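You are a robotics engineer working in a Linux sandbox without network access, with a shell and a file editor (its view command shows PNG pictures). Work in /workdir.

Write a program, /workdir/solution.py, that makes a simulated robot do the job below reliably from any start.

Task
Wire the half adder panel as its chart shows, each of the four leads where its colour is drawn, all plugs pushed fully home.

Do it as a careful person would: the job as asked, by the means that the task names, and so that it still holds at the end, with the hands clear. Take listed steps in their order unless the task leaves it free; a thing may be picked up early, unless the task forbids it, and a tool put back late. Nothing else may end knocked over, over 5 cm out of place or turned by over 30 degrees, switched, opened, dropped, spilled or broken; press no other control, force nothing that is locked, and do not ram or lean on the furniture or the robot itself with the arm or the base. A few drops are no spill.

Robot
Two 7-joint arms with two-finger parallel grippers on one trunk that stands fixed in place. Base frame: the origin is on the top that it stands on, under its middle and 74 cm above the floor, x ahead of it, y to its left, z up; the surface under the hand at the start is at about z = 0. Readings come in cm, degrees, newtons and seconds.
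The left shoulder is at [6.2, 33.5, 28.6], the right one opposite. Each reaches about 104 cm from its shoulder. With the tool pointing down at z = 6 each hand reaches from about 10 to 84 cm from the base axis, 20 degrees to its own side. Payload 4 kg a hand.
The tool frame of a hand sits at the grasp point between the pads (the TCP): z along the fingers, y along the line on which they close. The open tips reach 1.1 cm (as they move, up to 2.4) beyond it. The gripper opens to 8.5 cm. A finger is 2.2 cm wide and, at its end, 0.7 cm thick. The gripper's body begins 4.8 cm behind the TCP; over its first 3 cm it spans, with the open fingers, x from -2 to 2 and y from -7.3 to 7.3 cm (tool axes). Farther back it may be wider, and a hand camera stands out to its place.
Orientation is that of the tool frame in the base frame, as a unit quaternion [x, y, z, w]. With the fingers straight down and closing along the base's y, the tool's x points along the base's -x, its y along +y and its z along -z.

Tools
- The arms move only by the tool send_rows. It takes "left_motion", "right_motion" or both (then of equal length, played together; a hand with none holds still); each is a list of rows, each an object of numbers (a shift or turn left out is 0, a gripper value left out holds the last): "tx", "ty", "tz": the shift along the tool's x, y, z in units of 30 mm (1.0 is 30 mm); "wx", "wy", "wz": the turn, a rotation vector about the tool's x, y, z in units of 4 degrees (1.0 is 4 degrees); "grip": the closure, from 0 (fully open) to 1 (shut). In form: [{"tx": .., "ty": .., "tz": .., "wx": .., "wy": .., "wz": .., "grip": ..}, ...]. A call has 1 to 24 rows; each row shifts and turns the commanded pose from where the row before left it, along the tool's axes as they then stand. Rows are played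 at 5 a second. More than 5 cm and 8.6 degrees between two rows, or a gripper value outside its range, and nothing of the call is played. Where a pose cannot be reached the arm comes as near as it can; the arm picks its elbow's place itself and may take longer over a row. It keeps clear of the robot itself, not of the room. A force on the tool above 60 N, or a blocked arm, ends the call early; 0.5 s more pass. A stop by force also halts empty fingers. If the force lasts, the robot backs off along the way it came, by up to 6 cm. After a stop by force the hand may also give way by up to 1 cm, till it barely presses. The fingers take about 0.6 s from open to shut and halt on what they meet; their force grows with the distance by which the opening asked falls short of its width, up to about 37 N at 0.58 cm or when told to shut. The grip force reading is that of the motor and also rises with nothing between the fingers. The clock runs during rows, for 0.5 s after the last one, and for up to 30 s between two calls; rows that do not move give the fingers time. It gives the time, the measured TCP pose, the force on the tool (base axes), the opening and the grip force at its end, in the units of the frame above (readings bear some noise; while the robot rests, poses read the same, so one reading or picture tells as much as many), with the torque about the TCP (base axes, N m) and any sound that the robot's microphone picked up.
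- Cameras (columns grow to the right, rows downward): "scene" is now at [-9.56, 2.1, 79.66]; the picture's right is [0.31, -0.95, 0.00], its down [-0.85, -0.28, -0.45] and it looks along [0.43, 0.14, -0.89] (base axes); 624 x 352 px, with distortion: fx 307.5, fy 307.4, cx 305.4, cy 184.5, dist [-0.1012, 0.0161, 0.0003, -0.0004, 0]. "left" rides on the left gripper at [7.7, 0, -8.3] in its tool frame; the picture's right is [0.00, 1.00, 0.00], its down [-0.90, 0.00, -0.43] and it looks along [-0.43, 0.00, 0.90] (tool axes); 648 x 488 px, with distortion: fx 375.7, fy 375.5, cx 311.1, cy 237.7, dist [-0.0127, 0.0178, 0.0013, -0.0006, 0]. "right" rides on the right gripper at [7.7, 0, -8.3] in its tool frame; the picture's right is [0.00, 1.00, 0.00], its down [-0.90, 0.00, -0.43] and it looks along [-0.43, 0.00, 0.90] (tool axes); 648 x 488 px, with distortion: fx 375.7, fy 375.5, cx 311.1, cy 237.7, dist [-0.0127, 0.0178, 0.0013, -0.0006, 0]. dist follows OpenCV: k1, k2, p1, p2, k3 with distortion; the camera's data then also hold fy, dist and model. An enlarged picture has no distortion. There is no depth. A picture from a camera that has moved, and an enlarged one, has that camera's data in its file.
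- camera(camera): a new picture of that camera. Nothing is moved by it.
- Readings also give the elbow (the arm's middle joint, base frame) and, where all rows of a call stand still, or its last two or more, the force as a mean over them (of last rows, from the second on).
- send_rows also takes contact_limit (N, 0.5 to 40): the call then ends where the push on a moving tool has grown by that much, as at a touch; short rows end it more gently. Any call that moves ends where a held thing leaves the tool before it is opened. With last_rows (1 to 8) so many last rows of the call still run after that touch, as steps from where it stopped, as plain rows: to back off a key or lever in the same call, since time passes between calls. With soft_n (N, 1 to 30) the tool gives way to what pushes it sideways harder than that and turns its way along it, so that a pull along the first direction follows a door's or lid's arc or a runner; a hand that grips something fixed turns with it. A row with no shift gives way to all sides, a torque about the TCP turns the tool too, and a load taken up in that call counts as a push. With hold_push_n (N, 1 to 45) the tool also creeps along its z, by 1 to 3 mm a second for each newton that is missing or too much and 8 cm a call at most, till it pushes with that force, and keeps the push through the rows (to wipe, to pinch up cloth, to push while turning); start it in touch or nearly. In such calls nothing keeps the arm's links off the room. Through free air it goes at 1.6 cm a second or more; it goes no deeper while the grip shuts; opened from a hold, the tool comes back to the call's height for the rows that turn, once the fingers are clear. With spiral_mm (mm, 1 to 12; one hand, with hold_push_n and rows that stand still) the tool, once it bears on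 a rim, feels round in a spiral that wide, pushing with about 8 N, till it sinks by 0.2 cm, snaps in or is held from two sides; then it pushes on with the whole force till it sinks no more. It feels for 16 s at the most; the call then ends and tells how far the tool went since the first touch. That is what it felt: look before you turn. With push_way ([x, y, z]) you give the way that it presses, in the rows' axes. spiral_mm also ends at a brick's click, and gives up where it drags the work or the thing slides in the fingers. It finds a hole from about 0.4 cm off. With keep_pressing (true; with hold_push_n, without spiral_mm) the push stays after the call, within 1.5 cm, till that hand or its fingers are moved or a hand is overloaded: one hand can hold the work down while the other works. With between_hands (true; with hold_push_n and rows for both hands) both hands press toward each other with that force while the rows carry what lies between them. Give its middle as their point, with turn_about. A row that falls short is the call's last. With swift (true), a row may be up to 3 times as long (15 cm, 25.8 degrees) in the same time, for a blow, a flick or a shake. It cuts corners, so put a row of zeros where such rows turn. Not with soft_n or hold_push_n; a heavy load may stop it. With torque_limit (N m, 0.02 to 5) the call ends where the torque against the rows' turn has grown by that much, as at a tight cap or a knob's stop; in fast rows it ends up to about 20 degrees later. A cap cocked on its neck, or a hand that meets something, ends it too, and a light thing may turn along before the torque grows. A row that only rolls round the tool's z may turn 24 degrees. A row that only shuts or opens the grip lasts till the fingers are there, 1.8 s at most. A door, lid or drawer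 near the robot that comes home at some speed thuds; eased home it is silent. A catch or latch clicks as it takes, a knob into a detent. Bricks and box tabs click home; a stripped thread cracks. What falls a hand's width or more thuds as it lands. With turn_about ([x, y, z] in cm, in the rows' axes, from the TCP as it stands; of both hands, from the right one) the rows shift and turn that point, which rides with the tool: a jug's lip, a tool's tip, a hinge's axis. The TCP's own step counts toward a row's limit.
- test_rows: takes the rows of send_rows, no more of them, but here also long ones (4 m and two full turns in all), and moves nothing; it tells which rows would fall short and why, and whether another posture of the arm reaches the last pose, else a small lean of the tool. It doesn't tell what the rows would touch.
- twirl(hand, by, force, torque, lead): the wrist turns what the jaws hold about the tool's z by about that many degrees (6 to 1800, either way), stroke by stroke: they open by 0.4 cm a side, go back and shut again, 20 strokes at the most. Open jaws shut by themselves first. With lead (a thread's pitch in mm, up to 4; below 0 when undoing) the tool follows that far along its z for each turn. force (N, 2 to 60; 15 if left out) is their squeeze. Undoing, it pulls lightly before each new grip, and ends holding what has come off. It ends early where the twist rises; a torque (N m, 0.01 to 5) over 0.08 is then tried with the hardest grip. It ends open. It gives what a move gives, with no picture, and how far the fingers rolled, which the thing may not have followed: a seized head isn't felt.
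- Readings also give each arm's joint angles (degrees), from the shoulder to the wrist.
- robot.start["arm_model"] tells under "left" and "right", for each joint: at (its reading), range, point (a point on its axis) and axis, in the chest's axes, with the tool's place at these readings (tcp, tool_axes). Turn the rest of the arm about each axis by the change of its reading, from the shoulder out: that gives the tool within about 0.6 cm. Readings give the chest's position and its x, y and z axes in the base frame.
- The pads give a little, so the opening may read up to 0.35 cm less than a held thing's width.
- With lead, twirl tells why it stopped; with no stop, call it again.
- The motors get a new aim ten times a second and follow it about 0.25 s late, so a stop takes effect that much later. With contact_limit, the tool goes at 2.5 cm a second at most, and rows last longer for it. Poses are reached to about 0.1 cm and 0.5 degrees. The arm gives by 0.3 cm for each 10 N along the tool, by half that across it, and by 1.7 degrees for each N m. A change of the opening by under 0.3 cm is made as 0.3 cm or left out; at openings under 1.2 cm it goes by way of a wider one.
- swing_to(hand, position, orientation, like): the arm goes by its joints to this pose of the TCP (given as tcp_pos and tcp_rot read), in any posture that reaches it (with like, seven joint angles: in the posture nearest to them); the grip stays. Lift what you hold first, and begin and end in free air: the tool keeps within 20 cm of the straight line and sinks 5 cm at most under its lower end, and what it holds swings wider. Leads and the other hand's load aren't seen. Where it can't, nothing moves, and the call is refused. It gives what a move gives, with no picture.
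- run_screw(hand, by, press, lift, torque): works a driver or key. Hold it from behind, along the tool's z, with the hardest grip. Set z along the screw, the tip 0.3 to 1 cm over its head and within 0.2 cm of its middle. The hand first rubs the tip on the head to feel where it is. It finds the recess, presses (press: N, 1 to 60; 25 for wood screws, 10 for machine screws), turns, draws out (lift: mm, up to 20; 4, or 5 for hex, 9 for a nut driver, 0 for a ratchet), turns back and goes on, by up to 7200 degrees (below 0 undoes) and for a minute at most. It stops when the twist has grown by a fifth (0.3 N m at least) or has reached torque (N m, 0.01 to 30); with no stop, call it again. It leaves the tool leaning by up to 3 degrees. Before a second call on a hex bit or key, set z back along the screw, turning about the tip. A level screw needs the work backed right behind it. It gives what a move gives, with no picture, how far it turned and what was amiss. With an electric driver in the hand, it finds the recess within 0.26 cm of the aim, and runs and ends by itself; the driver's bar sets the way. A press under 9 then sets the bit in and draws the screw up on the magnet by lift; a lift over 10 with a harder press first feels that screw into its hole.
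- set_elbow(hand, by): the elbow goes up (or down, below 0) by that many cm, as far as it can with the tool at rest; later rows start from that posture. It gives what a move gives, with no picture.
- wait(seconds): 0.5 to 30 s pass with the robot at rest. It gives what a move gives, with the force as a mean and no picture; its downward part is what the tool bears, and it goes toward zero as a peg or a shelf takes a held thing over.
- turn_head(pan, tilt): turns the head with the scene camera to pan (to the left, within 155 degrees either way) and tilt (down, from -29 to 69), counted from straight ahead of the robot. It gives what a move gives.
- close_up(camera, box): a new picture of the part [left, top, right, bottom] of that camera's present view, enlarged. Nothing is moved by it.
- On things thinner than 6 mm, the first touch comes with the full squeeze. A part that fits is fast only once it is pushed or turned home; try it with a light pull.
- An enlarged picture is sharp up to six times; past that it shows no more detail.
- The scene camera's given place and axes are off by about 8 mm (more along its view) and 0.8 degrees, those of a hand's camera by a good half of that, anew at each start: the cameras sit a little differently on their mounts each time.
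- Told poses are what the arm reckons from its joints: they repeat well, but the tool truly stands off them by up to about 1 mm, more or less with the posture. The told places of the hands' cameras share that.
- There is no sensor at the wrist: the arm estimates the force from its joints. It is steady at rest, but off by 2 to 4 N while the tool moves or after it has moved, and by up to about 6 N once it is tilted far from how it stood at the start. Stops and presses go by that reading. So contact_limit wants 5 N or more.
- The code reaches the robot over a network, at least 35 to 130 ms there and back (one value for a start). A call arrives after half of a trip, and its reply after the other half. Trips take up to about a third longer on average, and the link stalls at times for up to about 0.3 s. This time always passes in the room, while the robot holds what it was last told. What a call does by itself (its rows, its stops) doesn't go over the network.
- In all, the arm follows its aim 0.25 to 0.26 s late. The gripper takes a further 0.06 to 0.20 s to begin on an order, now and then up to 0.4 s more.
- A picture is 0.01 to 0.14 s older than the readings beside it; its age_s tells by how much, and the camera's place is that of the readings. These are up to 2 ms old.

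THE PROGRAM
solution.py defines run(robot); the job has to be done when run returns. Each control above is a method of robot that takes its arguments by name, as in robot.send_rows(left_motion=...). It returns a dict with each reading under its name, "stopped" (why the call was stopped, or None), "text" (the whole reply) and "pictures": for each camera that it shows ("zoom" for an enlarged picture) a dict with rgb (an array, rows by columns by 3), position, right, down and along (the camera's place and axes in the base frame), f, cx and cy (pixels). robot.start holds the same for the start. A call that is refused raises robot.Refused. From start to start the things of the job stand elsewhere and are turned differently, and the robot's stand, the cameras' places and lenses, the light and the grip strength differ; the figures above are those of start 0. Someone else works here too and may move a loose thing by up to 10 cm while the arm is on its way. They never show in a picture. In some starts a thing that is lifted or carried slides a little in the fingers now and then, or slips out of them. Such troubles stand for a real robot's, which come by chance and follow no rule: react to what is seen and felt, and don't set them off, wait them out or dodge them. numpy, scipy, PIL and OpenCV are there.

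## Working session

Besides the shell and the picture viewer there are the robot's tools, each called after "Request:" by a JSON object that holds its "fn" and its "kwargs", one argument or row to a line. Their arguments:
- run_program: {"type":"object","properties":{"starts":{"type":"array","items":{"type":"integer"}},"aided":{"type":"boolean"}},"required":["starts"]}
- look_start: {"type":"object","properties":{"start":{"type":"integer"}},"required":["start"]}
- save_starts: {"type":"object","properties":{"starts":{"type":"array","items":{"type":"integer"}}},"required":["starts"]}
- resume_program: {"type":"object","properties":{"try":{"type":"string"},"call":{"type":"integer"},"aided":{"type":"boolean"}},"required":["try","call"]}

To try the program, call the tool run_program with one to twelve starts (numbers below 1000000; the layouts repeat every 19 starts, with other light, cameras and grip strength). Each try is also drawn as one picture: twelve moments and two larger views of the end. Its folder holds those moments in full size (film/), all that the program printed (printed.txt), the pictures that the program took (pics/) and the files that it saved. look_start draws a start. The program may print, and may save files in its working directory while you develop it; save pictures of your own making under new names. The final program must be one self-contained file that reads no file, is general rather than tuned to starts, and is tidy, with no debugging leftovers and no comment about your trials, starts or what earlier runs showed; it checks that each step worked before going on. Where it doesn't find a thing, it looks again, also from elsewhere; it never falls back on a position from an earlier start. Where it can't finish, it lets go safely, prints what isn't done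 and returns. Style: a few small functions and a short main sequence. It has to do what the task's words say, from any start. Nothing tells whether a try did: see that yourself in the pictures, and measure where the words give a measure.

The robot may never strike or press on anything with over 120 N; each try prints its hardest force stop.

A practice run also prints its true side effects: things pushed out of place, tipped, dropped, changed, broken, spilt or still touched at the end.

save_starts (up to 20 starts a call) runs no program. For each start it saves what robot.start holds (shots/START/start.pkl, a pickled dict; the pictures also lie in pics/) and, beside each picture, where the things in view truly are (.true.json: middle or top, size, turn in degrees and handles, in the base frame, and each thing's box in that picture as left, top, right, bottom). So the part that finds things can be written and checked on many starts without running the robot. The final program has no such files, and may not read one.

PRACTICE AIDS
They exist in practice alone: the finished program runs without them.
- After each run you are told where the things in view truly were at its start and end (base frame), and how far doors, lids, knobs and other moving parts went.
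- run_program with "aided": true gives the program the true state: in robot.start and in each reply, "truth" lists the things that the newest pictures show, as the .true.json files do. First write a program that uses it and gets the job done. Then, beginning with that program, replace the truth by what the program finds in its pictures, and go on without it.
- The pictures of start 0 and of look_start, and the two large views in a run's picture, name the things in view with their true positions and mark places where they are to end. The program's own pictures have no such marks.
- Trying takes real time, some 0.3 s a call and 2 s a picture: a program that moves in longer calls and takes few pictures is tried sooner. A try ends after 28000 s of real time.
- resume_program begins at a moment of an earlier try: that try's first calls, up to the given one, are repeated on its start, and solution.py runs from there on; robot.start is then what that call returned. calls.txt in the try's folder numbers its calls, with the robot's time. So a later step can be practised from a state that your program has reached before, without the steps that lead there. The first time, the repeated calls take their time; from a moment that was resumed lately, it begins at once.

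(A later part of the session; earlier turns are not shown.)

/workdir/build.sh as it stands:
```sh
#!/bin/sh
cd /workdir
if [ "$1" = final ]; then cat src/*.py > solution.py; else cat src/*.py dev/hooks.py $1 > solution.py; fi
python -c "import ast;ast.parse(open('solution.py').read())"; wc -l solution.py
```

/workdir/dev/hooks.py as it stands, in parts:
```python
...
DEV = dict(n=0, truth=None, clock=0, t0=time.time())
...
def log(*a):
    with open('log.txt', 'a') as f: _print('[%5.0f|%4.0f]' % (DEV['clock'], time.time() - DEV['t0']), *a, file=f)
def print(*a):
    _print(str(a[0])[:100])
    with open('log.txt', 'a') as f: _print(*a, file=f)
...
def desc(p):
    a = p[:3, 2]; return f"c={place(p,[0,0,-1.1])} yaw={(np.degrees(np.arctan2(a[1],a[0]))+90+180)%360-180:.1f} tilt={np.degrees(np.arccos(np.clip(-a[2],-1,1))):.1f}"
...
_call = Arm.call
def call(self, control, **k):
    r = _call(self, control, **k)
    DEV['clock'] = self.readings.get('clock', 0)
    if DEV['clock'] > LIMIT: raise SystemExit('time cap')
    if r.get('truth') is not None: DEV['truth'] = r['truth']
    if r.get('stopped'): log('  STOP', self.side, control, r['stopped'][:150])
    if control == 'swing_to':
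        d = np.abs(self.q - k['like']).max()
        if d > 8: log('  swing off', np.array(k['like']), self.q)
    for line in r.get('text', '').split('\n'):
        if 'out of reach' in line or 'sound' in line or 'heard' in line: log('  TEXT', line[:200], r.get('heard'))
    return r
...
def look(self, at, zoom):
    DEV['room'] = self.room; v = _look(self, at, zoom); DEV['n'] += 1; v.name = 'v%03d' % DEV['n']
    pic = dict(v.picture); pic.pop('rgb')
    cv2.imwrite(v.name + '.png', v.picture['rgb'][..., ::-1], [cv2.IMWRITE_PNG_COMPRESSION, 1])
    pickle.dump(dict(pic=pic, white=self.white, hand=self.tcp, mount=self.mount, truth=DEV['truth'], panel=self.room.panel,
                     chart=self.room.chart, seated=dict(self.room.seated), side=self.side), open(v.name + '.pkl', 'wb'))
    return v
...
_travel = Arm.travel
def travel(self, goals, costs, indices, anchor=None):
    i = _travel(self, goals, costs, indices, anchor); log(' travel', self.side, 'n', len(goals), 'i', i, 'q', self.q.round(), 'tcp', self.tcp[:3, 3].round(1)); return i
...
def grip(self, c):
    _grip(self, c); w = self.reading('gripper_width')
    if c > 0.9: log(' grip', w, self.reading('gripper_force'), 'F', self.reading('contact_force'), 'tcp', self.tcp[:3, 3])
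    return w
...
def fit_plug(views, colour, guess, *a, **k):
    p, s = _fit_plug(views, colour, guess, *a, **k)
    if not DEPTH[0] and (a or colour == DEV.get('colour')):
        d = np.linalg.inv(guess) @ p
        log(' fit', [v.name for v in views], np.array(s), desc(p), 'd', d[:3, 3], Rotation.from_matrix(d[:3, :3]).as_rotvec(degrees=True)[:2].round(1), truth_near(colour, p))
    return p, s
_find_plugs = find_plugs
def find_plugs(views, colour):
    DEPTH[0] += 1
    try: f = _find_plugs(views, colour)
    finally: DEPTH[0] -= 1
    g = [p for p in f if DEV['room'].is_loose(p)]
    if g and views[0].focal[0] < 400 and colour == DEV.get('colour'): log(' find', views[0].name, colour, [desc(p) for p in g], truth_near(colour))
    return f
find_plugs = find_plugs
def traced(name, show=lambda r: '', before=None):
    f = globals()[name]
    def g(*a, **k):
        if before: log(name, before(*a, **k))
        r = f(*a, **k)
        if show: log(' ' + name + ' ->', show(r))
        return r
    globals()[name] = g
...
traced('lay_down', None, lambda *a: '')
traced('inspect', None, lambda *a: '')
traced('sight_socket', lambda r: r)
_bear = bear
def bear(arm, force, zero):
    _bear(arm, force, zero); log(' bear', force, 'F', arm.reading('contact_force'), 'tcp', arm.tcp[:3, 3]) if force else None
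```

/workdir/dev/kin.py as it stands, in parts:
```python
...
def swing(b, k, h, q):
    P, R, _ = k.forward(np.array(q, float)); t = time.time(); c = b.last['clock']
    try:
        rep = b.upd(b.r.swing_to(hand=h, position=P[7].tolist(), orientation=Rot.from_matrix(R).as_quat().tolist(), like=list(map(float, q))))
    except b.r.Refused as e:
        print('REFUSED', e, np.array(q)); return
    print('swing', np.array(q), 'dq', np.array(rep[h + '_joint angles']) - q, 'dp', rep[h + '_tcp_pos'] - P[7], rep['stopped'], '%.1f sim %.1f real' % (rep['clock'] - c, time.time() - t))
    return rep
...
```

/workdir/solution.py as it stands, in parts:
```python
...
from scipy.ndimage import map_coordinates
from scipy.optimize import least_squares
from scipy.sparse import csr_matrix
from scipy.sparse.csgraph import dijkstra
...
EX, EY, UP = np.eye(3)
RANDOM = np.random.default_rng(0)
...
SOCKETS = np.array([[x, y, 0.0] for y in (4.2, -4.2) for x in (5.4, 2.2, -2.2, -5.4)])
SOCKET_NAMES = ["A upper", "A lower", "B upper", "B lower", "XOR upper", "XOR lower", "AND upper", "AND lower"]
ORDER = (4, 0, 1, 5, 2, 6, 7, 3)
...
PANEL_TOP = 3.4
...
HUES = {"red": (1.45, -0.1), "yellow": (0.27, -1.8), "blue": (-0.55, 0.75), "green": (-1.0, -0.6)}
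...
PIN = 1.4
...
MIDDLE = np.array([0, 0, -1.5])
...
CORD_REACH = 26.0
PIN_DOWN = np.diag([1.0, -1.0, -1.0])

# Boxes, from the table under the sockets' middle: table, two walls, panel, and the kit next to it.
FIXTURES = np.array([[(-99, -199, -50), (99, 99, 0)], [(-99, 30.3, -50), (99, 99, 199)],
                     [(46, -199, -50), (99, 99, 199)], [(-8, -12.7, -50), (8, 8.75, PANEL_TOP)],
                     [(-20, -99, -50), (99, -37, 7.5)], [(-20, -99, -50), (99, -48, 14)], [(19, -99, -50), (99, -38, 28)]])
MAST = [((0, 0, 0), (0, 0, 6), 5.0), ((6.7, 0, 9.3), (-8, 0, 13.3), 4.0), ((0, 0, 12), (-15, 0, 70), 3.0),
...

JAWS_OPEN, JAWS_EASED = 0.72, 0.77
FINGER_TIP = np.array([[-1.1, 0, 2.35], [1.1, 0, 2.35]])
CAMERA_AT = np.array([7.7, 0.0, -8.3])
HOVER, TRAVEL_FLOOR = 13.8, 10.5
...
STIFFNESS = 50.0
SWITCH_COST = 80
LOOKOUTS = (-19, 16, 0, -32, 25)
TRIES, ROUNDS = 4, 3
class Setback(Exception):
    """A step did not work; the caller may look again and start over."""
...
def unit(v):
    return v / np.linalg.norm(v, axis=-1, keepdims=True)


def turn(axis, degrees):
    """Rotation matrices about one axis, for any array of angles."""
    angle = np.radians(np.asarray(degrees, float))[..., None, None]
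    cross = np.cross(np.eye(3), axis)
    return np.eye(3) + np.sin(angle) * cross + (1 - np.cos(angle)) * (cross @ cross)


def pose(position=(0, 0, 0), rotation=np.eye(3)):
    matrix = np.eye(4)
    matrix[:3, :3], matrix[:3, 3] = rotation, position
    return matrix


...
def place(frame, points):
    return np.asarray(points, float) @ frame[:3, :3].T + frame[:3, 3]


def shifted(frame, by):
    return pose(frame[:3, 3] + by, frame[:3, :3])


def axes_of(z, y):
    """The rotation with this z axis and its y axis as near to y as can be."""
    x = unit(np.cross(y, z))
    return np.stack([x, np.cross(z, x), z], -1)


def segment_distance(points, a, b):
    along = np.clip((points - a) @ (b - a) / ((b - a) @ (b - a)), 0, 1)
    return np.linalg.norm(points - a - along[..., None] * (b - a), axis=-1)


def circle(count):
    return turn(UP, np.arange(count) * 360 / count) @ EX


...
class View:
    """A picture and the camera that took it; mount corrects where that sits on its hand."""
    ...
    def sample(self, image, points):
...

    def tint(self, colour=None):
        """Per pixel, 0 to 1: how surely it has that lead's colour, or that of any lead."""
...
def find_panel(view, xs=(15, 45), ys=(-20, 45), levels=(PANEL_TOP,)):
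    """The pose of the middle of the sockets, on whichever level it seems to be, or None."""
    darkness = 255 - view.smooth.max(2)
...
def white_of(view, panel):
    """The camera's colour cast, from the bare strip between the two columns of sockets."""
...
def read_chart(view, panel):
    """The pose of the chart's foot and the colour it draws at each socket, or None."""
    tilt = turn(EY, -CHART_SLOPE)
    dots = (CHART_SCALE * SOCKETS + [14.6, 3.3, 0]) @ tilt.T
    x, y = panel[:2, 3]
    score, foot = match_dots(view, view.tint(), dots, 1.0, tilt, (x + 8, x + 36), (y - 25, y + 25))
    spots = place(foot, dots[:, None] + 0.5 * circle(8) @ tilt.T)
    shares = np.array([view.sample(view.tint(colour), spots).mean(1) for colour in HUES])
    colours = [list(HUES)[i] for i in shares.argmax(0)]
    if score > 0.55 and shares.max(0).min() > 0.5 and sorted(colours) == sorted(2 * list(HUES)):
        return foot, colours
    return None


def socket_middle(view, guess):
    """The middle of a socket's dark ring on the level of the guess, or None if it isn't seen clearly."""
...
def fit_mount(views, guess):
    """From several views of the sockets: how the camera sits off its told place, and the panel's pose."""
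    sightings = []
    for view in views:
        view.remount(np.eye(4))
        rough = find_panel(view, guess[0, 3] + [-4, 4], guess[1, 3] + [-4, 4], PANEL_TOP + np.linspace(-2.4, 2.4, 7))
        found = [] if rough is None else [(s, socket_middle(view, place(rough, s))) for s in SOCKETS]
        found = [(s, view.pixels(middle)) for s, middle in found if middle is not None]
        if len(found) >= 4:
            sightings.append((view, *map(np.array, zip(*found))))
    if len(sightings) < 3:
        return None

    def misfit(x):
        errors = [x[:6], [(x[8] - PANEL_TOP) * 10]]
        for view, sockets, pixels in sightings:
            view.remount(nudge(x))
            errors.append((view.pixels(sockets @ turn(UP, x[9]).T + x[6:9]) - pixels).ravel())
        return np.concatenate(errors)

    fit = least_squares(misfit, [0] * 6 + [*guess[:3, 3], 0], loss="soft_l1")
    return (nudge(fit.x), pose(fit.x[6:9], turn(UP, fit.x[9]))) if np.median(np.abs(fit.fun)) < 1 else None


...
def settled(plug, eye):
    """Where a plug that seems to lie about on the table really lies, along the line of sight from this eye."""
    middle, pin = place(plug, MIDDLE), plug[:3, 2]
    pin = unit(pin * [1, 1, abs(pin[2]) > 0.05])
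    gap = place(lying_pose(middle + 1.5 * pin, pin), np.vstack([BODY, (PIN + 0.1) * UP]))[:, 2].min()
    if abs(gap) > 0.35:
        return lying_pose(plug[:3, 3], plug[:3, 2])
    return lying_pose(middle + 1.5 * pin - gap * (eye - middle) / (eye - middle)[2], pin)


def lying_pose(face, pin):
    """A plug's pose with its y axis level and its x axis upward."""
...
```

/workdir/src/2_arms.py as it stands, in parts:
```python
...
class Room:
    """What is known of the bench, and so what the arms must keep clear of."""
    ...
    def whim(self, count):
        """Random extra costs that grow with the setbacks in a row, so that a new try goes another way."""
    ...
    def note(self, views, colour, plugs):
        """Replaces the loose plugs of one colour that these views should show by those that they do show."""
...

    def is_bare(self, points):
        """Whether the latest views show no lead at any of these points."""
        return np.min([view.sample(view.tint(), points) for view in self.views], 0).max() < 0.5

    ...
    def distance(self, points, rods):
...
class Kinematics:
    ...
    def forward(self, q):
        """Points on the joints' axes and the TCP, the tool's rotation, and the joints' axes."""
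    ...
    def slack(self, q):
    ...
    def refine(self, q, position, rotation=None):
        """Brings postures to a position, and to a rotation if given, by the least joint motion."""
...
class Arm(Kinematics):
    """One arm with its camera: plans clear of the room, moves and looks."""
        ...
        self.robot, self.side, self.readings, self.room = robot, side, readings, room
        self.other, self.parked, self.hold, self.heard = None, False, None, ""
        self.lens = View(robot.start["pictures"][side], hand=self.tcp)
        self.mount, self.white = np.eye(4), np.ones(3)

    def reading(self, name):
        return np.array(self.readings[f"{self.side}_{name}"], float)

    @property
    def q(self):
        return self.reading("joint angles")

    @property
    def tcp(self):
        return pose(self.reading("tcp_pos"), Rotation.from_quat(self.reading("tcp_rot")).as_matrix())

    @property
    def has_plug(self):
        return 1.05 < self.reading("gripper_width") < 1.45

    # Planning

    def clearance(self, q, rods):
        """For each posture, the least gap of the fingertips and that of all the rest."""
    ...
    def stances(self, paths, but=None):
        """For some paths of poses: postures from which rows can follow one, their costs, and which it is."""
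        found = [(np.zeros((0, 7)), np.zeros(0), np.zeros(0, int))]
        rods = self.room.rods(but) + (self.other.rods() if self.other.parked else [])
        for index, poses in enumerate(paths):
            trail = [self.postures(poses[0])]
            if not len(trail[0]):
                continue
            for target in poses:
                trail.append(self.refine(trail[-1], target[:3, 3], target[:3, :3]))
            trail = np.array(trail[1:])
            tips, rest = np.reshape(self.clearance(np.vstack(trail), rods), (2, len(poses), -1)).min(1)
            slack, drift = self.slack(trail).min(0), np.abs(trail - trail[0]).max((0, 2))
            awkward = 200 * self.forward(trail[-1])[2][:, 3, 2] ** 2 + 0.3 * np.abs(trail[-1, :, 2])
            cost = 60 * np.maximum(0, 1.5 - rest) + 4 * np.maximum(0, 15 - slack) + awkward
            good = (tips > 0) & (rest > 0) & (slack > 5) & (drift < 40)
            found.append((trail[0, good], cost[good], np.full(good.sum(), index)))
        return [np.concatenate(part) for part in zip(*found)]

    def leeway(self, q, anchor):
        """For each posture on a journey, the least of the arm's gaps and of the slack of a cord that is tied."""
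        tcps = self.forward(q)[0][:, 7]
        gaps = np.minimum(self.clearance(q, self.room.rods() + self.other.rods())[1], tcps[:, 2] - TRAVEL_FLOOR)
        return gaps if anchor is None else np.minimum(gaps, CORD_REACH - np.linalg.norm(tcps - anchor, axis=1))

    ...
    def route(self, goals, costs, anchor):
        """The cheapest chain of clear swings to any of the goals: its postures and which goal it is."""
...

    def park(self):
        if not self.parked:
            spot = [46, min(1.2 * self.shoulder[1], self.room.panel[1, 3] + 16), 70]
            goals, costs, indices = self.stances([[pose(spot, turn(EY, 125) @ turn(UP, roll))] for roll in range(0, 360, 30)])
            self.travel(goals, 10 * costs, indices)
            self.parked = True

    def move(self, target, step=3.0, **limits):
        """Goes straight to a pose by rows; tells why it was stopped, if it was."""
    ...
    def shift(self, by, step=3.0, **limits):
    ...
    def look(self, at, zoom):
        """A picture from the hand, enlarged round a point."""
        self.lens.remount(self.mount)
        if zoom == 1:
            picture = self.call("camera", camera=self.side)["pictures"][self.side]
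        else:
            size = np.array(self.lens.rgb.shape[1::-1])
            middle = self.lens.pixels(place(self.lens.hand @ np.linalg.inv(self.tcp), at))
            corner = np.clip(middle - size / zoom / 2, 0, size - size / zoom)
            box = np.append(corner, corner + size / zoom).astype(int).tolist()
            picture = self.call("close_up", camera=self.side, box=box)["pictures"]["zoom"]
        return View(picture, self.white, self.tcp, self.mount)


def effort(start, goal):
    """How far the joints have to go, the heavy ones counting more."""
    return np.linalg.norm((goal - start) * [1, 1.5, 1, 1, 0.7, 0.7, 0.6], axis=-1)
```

```bash
cd /workdir; rm -rf src_v2; cp -r src src_v2; python - <<'EOF'
import re
def sub(f, a, b):
    s=open(f).read(); assert s.count(a)==1, (f,a,s.count(a)); open(f,'w').write(s.replace(a,b))
H,V,A,T=['src/%s.py'%n for n in ('0_head','1_vision','2_arms','3_task')]
sub(H,"from scipy.optimize import least_squares\n","from scipy.optimize import least_squares, linear_sum_assignment\n")
sub(H,"""# Boxes, from the table under the sockets' middle: table, two walls, panel, and the kit next to it.
FIXTURES = np.array([[(-99, -199, -50), (99, 99, 0)], [(-99, 30.3, -50), (99, 99, 199)],
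                     [(46, -199, -50), (99, 99, 199)], [(-8, -12.7, -50), (8, 8.75, PANEL_TOP)],""",
"""# Boxes, from the table under the sockets' middle: table, two walls, panel, and the kit next to it.
# The table's lies a little low, since the fingertips may come close to it.
FIXTURES = np.array([[(-99, -199, -50), (99, 99, -0.5)], [(-99, 30.3, -50), (99, 99, 199)],
                     [(46, -199, -50), (99, 99, 199)], [(-8.2, -12.9, -50), (8.2, 8.95, PANEL_TOP)],""")
sub(H,"JAWS_OPEN, JAWS_EASED = 0.72, 0.77","JAWS_OPEN = 0.76")
sub(V,"""    shares = np.array([view.sample(view.tint(colour), spots).mean(1) for colour in HUES])
    colours = [list(HUES)[i] for i in shares.argmax(0)]
    if score > 0.55 and shares.max(0).min() > 0.5 and sorted(colours) == sorted(2 * list(HUES)):
        return foot, colours
    return None
""","""    ends = 2 * list(HUES)
    shares = np.array([view.sample(view.tint(colour), spots).mean(1) for colour in ends]).T
    sockets, chosen = linear_sum_assignment(-shares)
    # Seven dots settle the eighth, which a cord may cover.
    if score > 0.55 and np.sum(shares[sockets, chosen] > 0.5) >= 7:
        return foot, [ends[i] for i in chosen]
    return None
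""")
sub(V,"    if len(sightings) < 3:\n","    if len(sightings) < 5:\n")
sub(V,"[(x[8] - PANEL_TOP) * 10]]","[(x[8] - PANEL_TOP) * 40]]")
sub(V,"    if abs(gap) > 0.35:\n","    if gap > 0.3:\n")
sub(V,'''def find_plugs(views, colour):
    """Rough poses of the plugs of one colour that two views show, the likeliest first."""''','''def find_plugs(views, colour):
    """Rough poses of the plugs of one colour that some views show, the likeliest first."""''')
sub(A,"""    def is_bare(self, points):""","""    def hides(self, socket, eye):
        \"\"\"Whether a plug that is plugged in stands between a socket and an eye.\"\"\"
        return any(segment_distance(self.socket(index)[:2], socket[:2], eye[:2]) < 1.5 for index in self.seated)

    def is_bare(self, points):""")
sub(A,"""            cost = 60 * np.maximum(0, 1.5 - rest) + 4 * np.maximum(0, 15 - slack) + awkward
""","""            tight = 150 * np.maximum(0, 0.5 - tips) + 60 * np.maximum(0, 1.5 - rest) + 4 * np.maximum(0, 15 - slack)
""")
sub(A,"found.append((trail[0, good], cost[good], np.full(good.sum(), index)))","found.append((trail[0, good], (tight + awkward)[good], np.full(good.sum(), index)))")
sub(A,"""    def leeway(self, q, anchor):""","""    def has_room(self, positions):
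        \"\"\"For each position, whether the hand fits there, turned as it is.\"\"\"
        q = self.refine(np.tile(self.q, (len(positions), 1)), positions, self.tcp[:3, :3])
        return (np.minimum(*self.clearance(q, self.room.rods())) > 0) & (self.slack(q) > 2)

    def leeway(self, q, anchor):""")
s=open(A).read()
a=s.index("    def travel(self"); b=s.index("    def park(self")
s=s[:a]+'''    def swing(self, q):
        """Swings to a posture; tells whether the robot found a way there."""
        points, tool, _ = self.forward(q)
        try:
            stop = self.call("swing_to", hand=self.side, position=points[7].tolist(), like=q.tolist(),
                             orientation=Rotation.from_matrix(tool).as_quat().tolist())["stopped"]
        except Setback:
            return False
        self.parked = False
        if stop:
            raise Setback(f"the {self.side} arm was stopped: {stop}")
        return True

    def travel(self, goals, costs, indices, anchor=None):
        """Goes to the cheapest of the stances to which there is a clear route; gives its path's index."""
        costs = costs + self.room.whim(len(goals))
        for _ in range(5):
            waypoints, best = self.route(goals, costs, anchor)
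            if all(map(self.swing, waypoints)):
                return indices[best]
            costs = costs + 400 * (effort(goals[best], goals) < 60)
        raise Setback(f"the {self.side} arm finds no way")

    def visit(self, paths, anchor=None, penalties=0):
        """Goes to the first pose of whichever path suits best, with the other arm out of the way; gives the path."""
        self.other.park()
        goals, costs, indices = self.stances(paths)
        return paths[self.travel(goals, costs + np.broadcast_to(penalties, len(paths))[indices], indices, anchor)]

'''+s[b:]
s=s.replace('''        return View(picture, self.white, self.tcp, self.mount)
''','''        return View(picture, self.white, self.tcp, self.mount)

    def look_along(self, paths, at, zoom):
        """Views of a point from each pose of whichever path suits best."""
        path = self.visit(paths)
        views = [self.look(at, zoom)]
        for target in path[1:]:
            if self.move(target):
                raise Setback(f"the {self.side} arm was stopped")
            views.append(self.look(at, zoom))
        return views
''')
open(A,'w').write(s)
EOF
cat > src/3_task.py <<'EOF'


# ---------------------------------------------------------------- getting to know the bench

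def viewpoint(point, distance, yaw, lean=0.0):
    """The tool's pose from which the camera sees a point clear of the fingers, leaning from straight above."""
    rotation = turn(UP, yaw) @ turn(EY, 191.5 + lean)
    return pose(point - rotation @ (CAMERA_AT + distance * turn(EY, -11.5) @ UP), rotation)


def scene_pictures(robot):
    yield robot.camera(camera="scene")["pictures"]["scene"]
    for pan, tilt in ((10, 55), (35, 60), (-10, 60), (20, 45)):
        robot.turn_head(pan=pan, tilt=tilt)
        yield robot.camera(camera="scene")["pictures"]["scene"]


def locate_panel(robot, arms):
    for picture in scene_pictures(robot):
        panel = find_panel(View(picture))
        if panel is not None:
            return panel
        for arm in arms:
            arm.shift(5 * UP - 2 * EX)
    raise Setback("the panel was not found")


def learn_wiring(robot, room):
    """Notes where the chart stands and gives the colour that it draws at each socket."""
    for picture in scene_pictures(robot):
        panel = find_panel(View(picture))
        chart = panel is not None and read_chart(View(picture, white_of(View(picture), panel)), panel)
        if chart:
            room.chart = shifted(chart[0], -panel[:3, 3] * [1, 1, 0])
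            return chart[1]
    raise Setback("the chart could not be read")


def calibrate(arm):
    """Finds how the hand's camera really sits, and the panel's exact place; tells whether that worked."""
    room, views = arm.room, []
    for lean in (15, -15, 15, 0, -15, 15, 0):
        targets = [viewpoint(room.panel[:3, 3], 25, yaw, lean) for yaw in range(0, 360, 15)]
        paths = [[target @ pose([0, side, 0]) for side in (-6, 6)] for target in targets
                 if all(target[:3, 1] @ view.hand[:3, 1] < 0.6 for view in views[-4:])]
        with suppress(Setback):
            views += arm.look_along(paths, room.panel[:3, 3], 1.3)
            found = len(views) >= 6 and fit_mount(views, room.panel)
            if found:
                arm.mount, room.panel = found
                arm.white = white_of(views[-1], room.panel)
                return True
    return False


def look_down(arms, spot, zoom):
    """Three views of a spot from above, taken by the handier arm."""
    above = np.clip(spot, [17, -99, 0], arms[0].room.panel[:3, 3] + [8, 19, 0])
    paths = [[viewpoint(above + size * corner, 42, yaw, lean) for corner in circle(3)] for size in (-6, 6)
             for yaw in (-105, -90, -75, 75, 90, 105) for lean in (-10, 0, 10)]
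    arm = min(arms, key=lambda arm: arm.stances(paths)[1].min(initial=1e3) + SWITCH_COST * arm.parked)
    return arm.look_along(paths, spot, zoom)


def examine(arms, spot):
    """Looks closely round a spot and notes the exact poses of the loose plugs there."""
    views = look_down(arms, spot, 3.5)
    for colour in HUES:
        fits = [fit_plug(views, colour, rough) for rough in find_plugs(views, colour)[:4]]
        arms[0].room.note(views, colour, [settled(plug, views[0].eye) for plug, shares in fits if np.median(shares) > 0.45])


def search(arms, colour):
    """The loose plugs of one colour, looked for first where that lead was last seen."""
    room = arms[0].room
    middle = room.panel[:3, 3] * [1, 1, 0]
    last = np.mean([plug[1, 3] - middle[1] for plug in room.loose[colour]] or LOOKOUTS[:1])
    for x, y in product((-6, 3), sorted(LOOKOUTS, key=lambda y: abs(y - np.clip(1.3 * last, -19, 16)))):
        room.views = look_down(arms, middle + [x, y, 0], 1)
        for name in HUES:
            room.note(room.views, name, find_plugs(room.views, name))
        rough, looked_at = list(room.loose[colour]), []
        for spot in [place(plug, MIDDLE) for plug in rough[:3]]:
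            if all(np.linalg.norm(spot - other) > 4.5 for other in looked_at):
                examine(arms, spot)
                looked_at.append(spot)
        plugs = [plug for plug in room.loose[colour] if not any(plug is other for other in rough)]
        if plugs:
            return plugs
    raise Setback(f"no loose {colour} plug was found")


# ---------------------------------------------------------------- taking a plug and laying it down

def grasp(tilt, flipped=False, roll=0.0, depth=0.5):
    """The tool's pose in the plug's frame, leaning from square to the plug toward its cord.

    The fingertips reach past the plug's axis by depth.
    """
    rotation = turn(EY, tilt - 90) @ turn(UP, 180 * flipped)
    tip = FINGER_TIP @ rotation.T
    return pose(rotation=turn(UP, roll)) @ pose([-depth - tip[:, 0].min(), 0, -1.37 - tip[:, 2].mean()], rotation)


def way_down(low):
    return [shifted(low, share * max(HOVER - low[2, 3], 8) * UP) for share in (1, 0.6, 0.25, 0)]


def pick_paths(plug, holds):
    """Two ways to the plug for each hold; they begin a little aside, where the camera gets a second view."""
    paths = [way_down(plug @ hold) for hold in holds]
    return [[path[0] @ pose([-3.5, side, -3.0])] + path for path in paths for side in (-4, 4)]


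def socket_paths(socket, hold):
    """Ways into a socket from every side, each ending with the open hand drawn back."""
    homes = [pose(socket, turn(UP, side) @ PIN_DOWN) @ hold for side in range(0, 360, 15)]
    return [way_down(home) + [home @ pose([0, 0, -4])] for home in homes]


def rolls(plug):
    """From which sides a plug may be taken: from above if it lies, from all round if it stands."""
    return range(0, 360, 30) if abs(plug[2, 2]) > 0.6 else [0]


def plan_pick(arms, plugs, socket):
    """The best arm, plug, holds and stances from which the plug can go straight on into the socket, or None."""
    plans = []
    for arm in sorted(arms, key=lambda arm: arm.parked):
        for tilt, penalty in ((45, 0), (50, 10), (40, 25)):
            ends, end_costs, _ = arm.stances(socket_paths(socket, grasp(tilt)))
            for plug in plugs if len(ends) else []:
                holds = [grasp(tilt, roll=roll) for roll in rolls(plug)]
                goals, costs, indices = arm.stances(pick_paths(plug, holds), plug)
                costs = 3 * (costs + (end_costs + effort(goals[:, None], ends)).min(1))
                total = (costs + effort(arm.q, goals)).min(initial=np.inf) / 3 + penalty + SWITCH_COST * arm.parked
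                plans.append((total, arm, plug, holds, (goals, costs, indices)))
        if min([plan[0] for plan in plans], default=np.inf) < 2 * SWITCH_COST:
            break
    return best_of(plans)


def plan_rescue(arms, plugs):
    """Like plan_pick, but with any hold that will lift one of the plugs."""
    plans = []
    for arm, plug in product(arms, plugs):
        holds = [grasp(tilt, flipped, roll, 0.3) for tilt in (30, 15, 0, -15, -30, -45) for flipped in (False, True)
                 for roll in {*rolls(plug), -15, 15}]
        goals, costs, indices = arm.stances(pick_paths(plug, holds), plug)
        costs = costs + 200 * np.abs([hold[0, 1] for hold in holds])[indices // 2]
        total = (costs + effort(arm.q, goals) / 3).min(initial=np.inf) + SWITCH_COST * arm.parked
        plans.append((total, arm, plug, holds, (goals, 3 * costs, indices)))
    return best_of(plans)


def best_of(plans):
    plans = [plan for plan in plans if plan[0] < np.inf]
    return min(plans, key=lambda plan: plan[0] + 2 * plan[1].room.whim(1))[1:] if plans else None


def close_in(arm, colour, plug, hold):
    """Comes down to just over a plug, looking at it on the way; gives its pose as seen last."""
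    views = [arm.look(place(plug, MIDDLE), 2.5)]
    for stage, limits in ((0, {}), (2, {"contact_limit": 12})):
        if arm.move(way_down(plug @ hold)[stage], **limits):
            raise Setback("something is in the way above the plug")
        views.append(arm.look(place(plug, MIDDLE), 2.2))
        seen, shares = fit_plug(views, colour, plug, (0.2, 0.5, 0.5, 8, 2))
        if shares[1:].min() < 0.4 or np.linalg.norm(seen[:3, 2] - plug[:3, 2]) > 0.25:
            raise Setback(f"the {colour} plug is not where it was seen")
        plug = seen if abs(seen[2, 2]) > 0.6 else settled(seen, views[-1].eye)
    return plug


def pick(colour, arm, plug, holds, stances):
    """Takes a plug and lifts it; the arm then knows its hold, which is the tool's pose in the plug's frame."""
    arm.other.park()
    hold = holds[arm.travel(*stances) // 2]
    known, plug = plug, close_in(arm, colour, plug, hold)
    if arm.move(plug @ hold, 0.3, contact_limit=8):
        arm.shift(0.1 * UP)
    for _ in range(2):
        held = np.linalg.inv(arm.tcp) @ plug
        if np.linalg.norm(np.linalg.inv(held)[:3, 3] - hold[:3, 3]) > 0.55:
            raise Setback("the fingers did not get round the plug")
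        arm.grip(1.0)
        if arm.has_plug:
            break
        arm.grip(JAWS_OPEN)
        arm.shift(0.3 * UP)
    else:
        raise Setback("the fingers did not close on the plug alone")
    # The pads centre the plug and turn two of its flats toward themselves.
    face, pin = held[:3, 3] * [1, 0, 1], unit(held[:3, 2] * [1, 0, 1])
    arm.hold = np.linalg.inv(pose(face, axes_of(pin, pin[0] * EY)))
    if arm.move(way_down(arm.tcp)[0], contact_limit=20) or not arm.has_plug:
        raise Setback("the plug did not come up with the hand")
    arm.room.loose[colour] = [other for other in arm.room.loose[colour] if other is not known]


def resting_poses(arm, anchor):
    """Poses for the held plug on free table; first those that are near and point away from the panel."""
    room, rods = arm.room, arm.room.rods()
    middle = room.panel[:3, 3] * [1, 1, 0]
    spots = middle + np.mgrid[-22:9:3, -31:26:3, 0.6:1].T.reshape(-1, 3)
    plugs = [lying_pose(spot, pin) for spot, pin in product(spots, circle(12))
             if anchor is None or np.linalg.norm(spot - 1.5 * pin - anchor) < CORD_REACH - 2]
    plugs.sort(key=lambda plug: np.linalg.norm(plug[:2, 3] - arm.tcp[:2, 3]) - 20 * unit(plug[:3, 3] - middle) @ plug[:3, 2]
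               + 0.1 * room.whim(1))
    for plug in plugs:
        patch = place(plug, np.mgrid[-0.3:0, -2:2.1:0.25, -4:1.6:0.25].T.reshape(-1, 3))
        if room.distance(patch + UP, rods).min() > 1.2:
            yield plug, room.is_bare(patch)


def resting_paths(arms, arm, anchor, socket, swerves):
    """Ways to lay the held plug so that it can be taken to the socket, even if it swerves by these angles."""
    takers = [each for each in arms if len(each.stances(socket_paths(socket, grasp(45)))[0])]

    def is_handy(plug):
        return any(each.stances(pick_paths(plug, [grasp(45)]))[1].min(initial=np.inf) < 60 for each in takers)

    for plug, bare in resting_poses(arm, anchor):
        path = way_down(plug @ arm.hold)
        if (bare or len(swerves) < 2) and all(is_handy(plug @ pose(rotation=turn(EX, angle))) for angle in swerves):
            if len(arm.stances([path])[0]):
                yield path


def lay_down(arms, arm, colour, socket):
    """Lays the held plug where it is easy to take, else on any free spot, else on what is under it."""
    anchor = arm.room.anchor(colour)
    low = shifted(arm.tcp, -arm.tcp[2, 3] * UP)
    for swerves in ((0, 20, -20), (0,), ()):
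        with suppress(Setback):
            low = arm.visit(list(islice(resting_paths(arms, arm, anchor, socket, swerves), 6)), anchor)[-1]
            break
    if arm.has_plug:
        arm.move(shifted(low, 0.1 * UP), contact_limit=8)
    withdraw(arm)


def withdraw(arm):
    """Lets go and draws the hand back and up."""
    arm.hold = None
    arm.grip(JAWS_OPEN)
    if arm.tcp[2, 3] < HOVER - 2:
        arm.move(arm.tcp @ pose([0, 0, -4]), contact_limit=12)
        arm.shift((HOVER + 1 - arm.tcp[2, 3]) * UP)


def cord_paths(room, colour, plug):
    """Ways down to those stretches of a plug's cord that lie on the table or the panel a little way from it."""
    paths = []
    for level in (0.2, PANEL_TOP + 0.2):
        points = place(plug, MIDDLE) * [1, 1, 0] + np.mgrid[-14:14:0.15, -14:14:0.15, level:level + 1].T.reshape(-1, 3)
        cord = points[np.min([view.sample(view.tint(colour), points) for view in room.views], 0) > 0.5]
        for point in RANDOM.permutation(cord)[:40]:
            near = cord[np.linalg.norm(cord - point, axis=1) < 1.2]
            _, spreads, ways = np.linalg.svd(near - near.mean(0))
            if len(near) > 10 and spreads[0] > 3 * spreads[1] and 4 < np.linalg.norm(point - place(plug, MIDDLE)) < 14:
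                stretch = lying_pose(near.mean(0) + 1.37 * ways[0], ways[0])
                paths += [way_down(stretch @ grasp(0, flipped, depth=0.1)) for flipped in (False, True)]
    return paths


def tug(arms, colour, plug):
    """Draws a plug that no hand can get at out by its cord."""
    paths = cord_paths(arms[0].room, colour, plug)
    arm = min(arms, key=lambda arm: arm.stances(paths)[1].min(initial=1e3) + SWITCH_COST * arm.parked)
    top, *_, low = arm.visit(paths)
    if arm.move(low, contact_limit=8):
        arm.shift(0.1 * UP)
    arm.grip(1.0)
    arm.move(top, contact_limit=8)
    arm.move(shifted(low, 2 * UP), contact_limit=8)
    withdraw(arm)


def fetch(arms, colour, socket):
    """Takes a loose plug so that it can go into the socket, first laying it handier if need be; gives the arm."""
    for _ in range(4):
        plugs = search(arms, colour)
        plan = plan_pick(arms, plugs, socket)
        if plan:
            pick(colour, *plan)
            return plan[0]
        plan = plan_rescue(arms, plugs)
        if plan:
            pick(colour, *plan)
            lay_down(arms, plan[0], colour, socket)
        else:
            tug(arms, colour, plugs[0])
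    raise Setback(f"no {colour} plug lies so that it can be plugged in")


# ---------------------------------------------------------------- plugging in
# A seat is the pose that the held plug will have when it is home.

def tip_over(arm, seat, height, aside=0):
    """The tool's pose that puts the pin's tip that high over the panel."""
    return shifted(seat, (PIN + height) * UP + aside) @ arm.hold


def check_hold(arm, colour):
    """Looks how the plug sits between the fingers now; gives the view."""
    if not arm.has_plug:
        raise Setback("the plug has slipped from the fingers")
    view = arm.look(place(arm.plug, [0, 0, -0.7]), 2.2)
    plug, shares = fit_plug([view], colour, arm.plug, (0.03, 0.1, 0.5, 2, 2))
    if shares.min() > 0.25:
        arm.hold = np.linalg.inv(plug) @ arm.tcp
    return view


def sight_socket(views, guess):
    """The point nearest to the lines of sight to a socket, drawn gently toward the guess."""
    weights = np.diag([0.02, 0.02, 0.3])
    pulls = weights @ guess
    for view in views:
        middle = socket_middle(view, guess)
        if middle is not None:
            ray = unit(middle - view.eye)
            across = np.eye(3) - np.outer(ray, ray)
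            weights, pulls = weights + across, pulls + across @ middle
    return np.linalg.solve(weights, pulls)


def bring_over(arm, colour, socket):
    """Carries the held plug to just over a socket; gives its seat as seen from there."""
    paths = socket_paths(socket, arm.hold)
    blind = [200 * arm.room.hides(socket, place(path[3], CAMERA_AT)) for path in paths]
    seat = arm.visit(paths, arm.room.anchor(colour), blind)[3] @ np.linalg.inv(arm.hold)
    views = [arm.look(socket, 3)]
    check_hold(arm, colour)
    arm.move(tip_over(arm, seat, 1.0), contact_limit=12)
    return pose(sight_socket(views + [check_hold(arm, colour)], socket), seat[:3, :3])


def sweep(arm, seat, cord):
    """Pushes a cord, given by points from the socket, away with the pin, set down on the barest side."""
    ways, at = circle(16), tip_over(arm, seat, 0.1)[:3, 3]
    fits = np.cumprod([arm.has_room(at + reach * ways) for reach in (-1.1, 1.2, 1.8, 2.4, 3.0)], 0).sum(0)
    gaps = np.linalg.norm(cord + 1.1 * ways[:, None], axis=-1).min(1)
    best = np.argmax(np.minimum(gaps, 0.9) + 0.15 * fits + 0.3 * RANDOM.random(len(ways)) + 9 * (fits > 1))
    if fits[best] > 1:
        arm.move(tip_over(arm, seat, 0.7, -1.1 * ways[best]), contact_limit=8)
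        arm.shift(-0.9 * UP, 0.1, contact_limit=8)
        arm.shift(0.12 * UP)
        arm.shift((1.1 + 0.6 * fits[best]) * ways[best], contact_limit=8)
        arm.shift(0.9 * UP)
        arm.move(tip_over(arm, seat, 1.0), contact_limit=12)


def clear_socket(arm, colour, seat, radius):
    """Sweeps away cords that lie this near to the socket, where the plug would come to stand on them."""
    around = (np.arange(0.1, 2, 0.1)[:, None, None] * circle(48)).reshape(-1, 3)
    for _ in range(3):
        arm.move(tip_over(arm, seat, 0.35), contact_limit=12)
        view = check_hold(arm, colour)
        cord = around[view.sample(view.tint(), seat[:3, 3] + around + 0.17 * UP) > 0.5]
        if np.sum(np.linalg.norm(cord, axis=1) < radius) < 4:
            return
        arm.shift(0.5 * UP)
        sweep(arm, seat, cord)


def enter(arm, seat):
    """Feels for the hole with the pin, along the camera's line of sight, where the tip's place is least sure."""
    for offset in (0, 0.17, -0.17, 0.34, -0.34, 0.51, -0.51):
        for height in (0.3, 0.2):
            arm.move(tip_over(arm, seat, height, offset * seat[:3, 0]))
        arm.shift(-0.85 * UP, 0.07, contact_limit=11)
        if arm.plug[2, 3] - PIN < seat[2, 3] - 0.24:
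            if offset:
                arm.shift(-offset * seat[:3, 0])
            return
        arm.shift(0.5 * UP)
    raise Setback("the pin did not find the socket")


def bear(arm, force, zero):
    """Presses straight down, or eases off, till the plug bears that force."""
    for _ in range(8):
        missing = force - (arm.reading("contact_force")[2] - zero)
        if abs(missing) < 2.5:
            break
        arm.shift(-missing / STIFFNESS * UP, 0.15)


def let_go_and_look(arm, colour, seat):
    """Opens the fingers; gives the pose of the plug in its socket as seen, or as reckoned if it is hidden."""
    reckoned = shifted(seat, max(arm.plug[2, 3] - seat[2, 3], 0 if "snap" in arm.heard else 0.4) * UP)
    arm.grip(JAWS_OPEN)
    view = arm.look(place(seat, MIDDLE), 2.2)
    fits = [fit_plug([view], colour, shifted(seat, rise * UP), (0.02, 0.1, 0.5, 2, 1)) for rise in (0, 0.3, 0.6)]
    plug, shares = max(fits, key=lambda fit: fit[1].min())
    return plug if shares.min() > 0.3 else reckoned


def push_home(arm, colour, seat, zero):
    """Pushes a plug that stands in its socket; tells whether it then sits on the panel, else holds it again."""
    arm.heard, rise = "", PIN
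    for force in (26, 30, 34):
        bear(arm, force, zero)
        bear(arm, 0, zero)
        plug = let_go_and_look(arm, colour, seat)
        before, rise = rise, plug[2, 3] - seat[2, 3]
        if rise < 0.14:
            return True
        arm.hold = grasp(np.degrees(np.arcsin(arm.hold[2, 2])))
        arm.move(plug @ arm.hold, contact_limit=12)
        arm.grip(1.0)
        if not arm.has_plug or before - rise < 0.05:
            break
    return False


def plug_in(arms, colour, index):
    """Fetches a plug of this colour and pushes it home in that socket; if it stays high, draws it and tries again."""
    socket = arms[0].room.socket(index)
    arm = fetch(arms, colour, socket)
    seat = bring_over(arm, colour, socket)
    zero = arm.reading("contact_force")[2]
    for radius in (0.6, 1.1, 1.6):
        clear_socket(arm, colour, seat, radius)
        enter(arm, seat)
        if push_home(arm, colour, seat, zero):
            arm.room.seated[index] = colour
            return withdraw(arm)
        arm.move(tip_over(arm, seat, 1.0), 0.3)
    raise Setback("the plug does not go home")


def recover(arms, colour, socket):
    """After a setback: lays down what a hand still holds and takes the hands up."""
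    for arm in arms:
        if arm.hold is not None and arm.has_plug:
            if arm.tcp[2, 3] < HOVER - 2:
                arm.move(way_down(arm.tcp)[0], contact_limit=30)
            lay_down(arms, arm, colour, socket)
        elif not arm.parked:
            withdraw(arm)


def wire(arms, colour, index):
    """Plugs one socket, and starts over in another way after a setback."""
    room = arms[0].room
    for room.setbacks in range(TRIES):
        try:
            plug_in(arms, colour, index)
            break
        except Setback as setback:
            print(f"{SOCKET_NAMES[index]}: {setback}")
            recover(arms, colour, room.socket(index))
    room.setbacks = 0


def inspect(arms):
    """Looks the panel over and forgets every plug that is no longer in its socket."""
    room = arms[0].room
    views = look_down(arms, room.panel[:3, 3], 3)
    for index, colour in list(room.seated.items()):
        plug, shares = fit_plug(views, colour, pose(room.socket(index), PIN_DOWN), (0.1, 0.1, 0.5, 1, 1))
        if shares.max() < 0.2 or plug[2, 3] - room.panel[2, 3] > 0.6:
            del room.seated[index]


# ---------------------------------------------------------------- the job

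def get_ready(robot, arms):
    """Finds the panel and reads the chart; gives the wiring and the arms that can work at the panel."""
    room = arms[0].room
    room.panel = locate_panel(robot, arms)
    for arm in arms:
        arm.grip(JAWS_OPEN)
        arm.park()
    wiring = learn_wiring(robot, room)
    workers = [arm for arm in arms if calibrate(arm)]
    if not workers:
        raise Setback("neither hand's camera could make out the sockets")
    return wiring, workers


def run(robot):
    readings, room = dict(robot.start), Room()
    arms = [Arm(robot, side, readings, room) for side in ("left", "right")]
    arms[0].other, arms[1].other = arms[1], arms[0]
    try:
        wiring, workers = get_ready(robot, arms)
        for _ in range(ROUNDS):
            for index in [index for index in ORDER if index not in room.seated]:
                wire(workers, wiring[index], index)
            inspect(workers)
            if len(room.seated) == len(SOCKETS):
                break
        for arm in arms:
            arm.park()
    except Setback as setback:
        print(f"Stopped: {setback}")
    missing = [name for index, name in enumerate(SOCKET_NAMES) if index not in room.seated]
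    print(f"Not plugged: {', '.join(missing)}" if missing else "All eight plugs are home.")
EOF
python - <<'EOF'
def sub(f, a, b):
    s=open(f).read(); assert s.count(a)==1, (f,a,s.count(a)); open(f,'w').write(s.replace(a,b))
sub('/workdir/src/2_arms.py','''    @property
    def has_plug(self):''','''    @property
    def plug(self):
        """The pose of the held plug."""
        return self.tcp @ np.linalg.inv(self.hold)

    @property
    def has_plug(self):''')
h='/workdir/dev/hooks.py'
sub(h,"traced('inspect', None, lambda *a: '')","""traced('inspect', None, lambda *a: '')
traced('tug', None, lambda *a: 'NOTE')
traced('sweep', None, lambda arm, seat, cord: 'NOTE %.2f' % np.linalg.norm(cord, axis=1).min())
traced('cord_paths', lambda r: len(r))
_lgl = let_go_and_look
def let_go_and_look(arm, colour, seat):
    reck = arm.plug[2, 3] - seat[2, 3]; p = _lgl(arm, colour, seat)
    T = sorted([t for t in (DEV['truth'] or []) if t['name'] == colour + ' banana plug'], key=lambda t: np.linalg.norm(t['centre'] - seat[:3, 3]))
    log('NOTE rise %.2f/%.2f' % (p[2, 3] - seat[2, 3], reck), '(%.1f)' % (T[0]['centre'][2] - 4.5) if T else '')
    return p
_enter = enter
def enter(arm, seat):
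    _enter(arm, seat); log(' entered', (arm.plug[:3, 3] - seat[:3, 3] - PIN * UP), 'F', arm.reading('contact_force'))
_withdraw = withdraw
def withdraw(arm):
    if arm.hold is not None: log(' release', desc(arm.plug), 'F', arm.reading('contact_force'))
    _withdraw(arm)""")
sub(h,"log('  STOP', self.side, control, r['stopped'][:150])","log('  STOP', self.side, control, r['stopped'][:150], self.q, self.tcp[:3, 3])")
sub(h,"""    r = _call(self, control, **k)
""","""    try: r = _call(self, control, **k)
    except Setback as e: log('NOTE refused', str(e)[:60], self.q.round(), np.round(k.get('like', 0))); raise
""")
EOF
./build.sh; python -m pyflakes solution.py 2>/dev/null | grep -v redefinition | head; cat dev/u3.py | head -40
```

```text
1359 solution.py
src=open('/workdir/dev/u2.py').read().split("def grasp")[0].replace("Room(p,(1,1,1))","Room(p)")
exec(src)
for s in (map(int,sys.argv[1:]) if sys.argv[1:] else range(19)):
    room,arms=setup(s); t=time.time(); rd=arms[0].readings; N=[0]
    def fake(self, control, **k):
        if control=='swing_to':
            N[0]+=1
            q=np.array(k['like']); rd[self.side+'_joint angles']=q; rd[self.side+'_tcp_pos']=k['position']; rd[self.side+'_tcp_rot']=k['orientation']
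        return {'stopped':None}
    Arm.call=fake
    def n(): r=N[0]; N[0]=0; return r
    out=[]
    ch=room.chart; room.chart=None
    for a in arms: a.park(); out.append(n())
    room.chart=ch
    for a in arms:
      hands=[]
      for lean in (15,-15,15):
        targets = [viewpoint(room.panel[:3, 3], 25, yaw, lean) for yaw in range(0, 360, 15)]
        try: hands.append(a.visit([[t] for t in targets if all(t[:3, 1] @ v[:3, 1] < 0.6 for v in hands[-2:])])[0]); out.append(n())
        except Setback as e: out.append('X')
    wiring='red yellow blue green red blue yellow green'.split()
    for index in (4, 0, 1, 5, 2, 6, 7, 3):
        c=wiring[index]
        if not room.loose[c]: out.append('none'); continue
        spot=room.panel[:3,3]*[1,1,0]+[-6,-19 if c in('red','green') else 16,0]
        paths = [[viewpoint(spot + end * EX, 42, yaw, lean) for end in (-4.5, 4.5)] for yaw in (-105, -90, -75, 75, 90, 105) for lean in (-10, 0, 10)]
        arm = min(arms, key=lambda arm: arm.stances(paths)[1].min(initial=1e3) + SWITCH_COST * arm.parked)
        try:
            arm.visit(paths); o=f'{index}:{arm.side[0]}{n()}'
            plan=plan_pick(arms,room.loose[c],room.socket(index))
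            if plan is None: out.append(o+' NOPLAN'); room.seated[index]=c; continue
            arm,plug,holds,st=plan; arm.other.park(); i=arm.travel(*st); o+=f' {arm.side[0]}{n()}'
            room.loose[c]=[p for p in room.loose[c] if p is not plug]
            home=arm.visit(socket_paths(room.socket(index),holds[i//2]))[3]; f=home@np.linalg.inv(holds[i//2])
            o+=f' {n()}@{np.degrees(np.arctan2(f[1,0],f[0,0])):.0f}'; room.seated[index]=c; out.append(o)
        except Setback as e: out.append(f'{index} {e}')
    print(s,*out,sep='|',flush=True); print('   %.0f s'%(time.time()-t))
```

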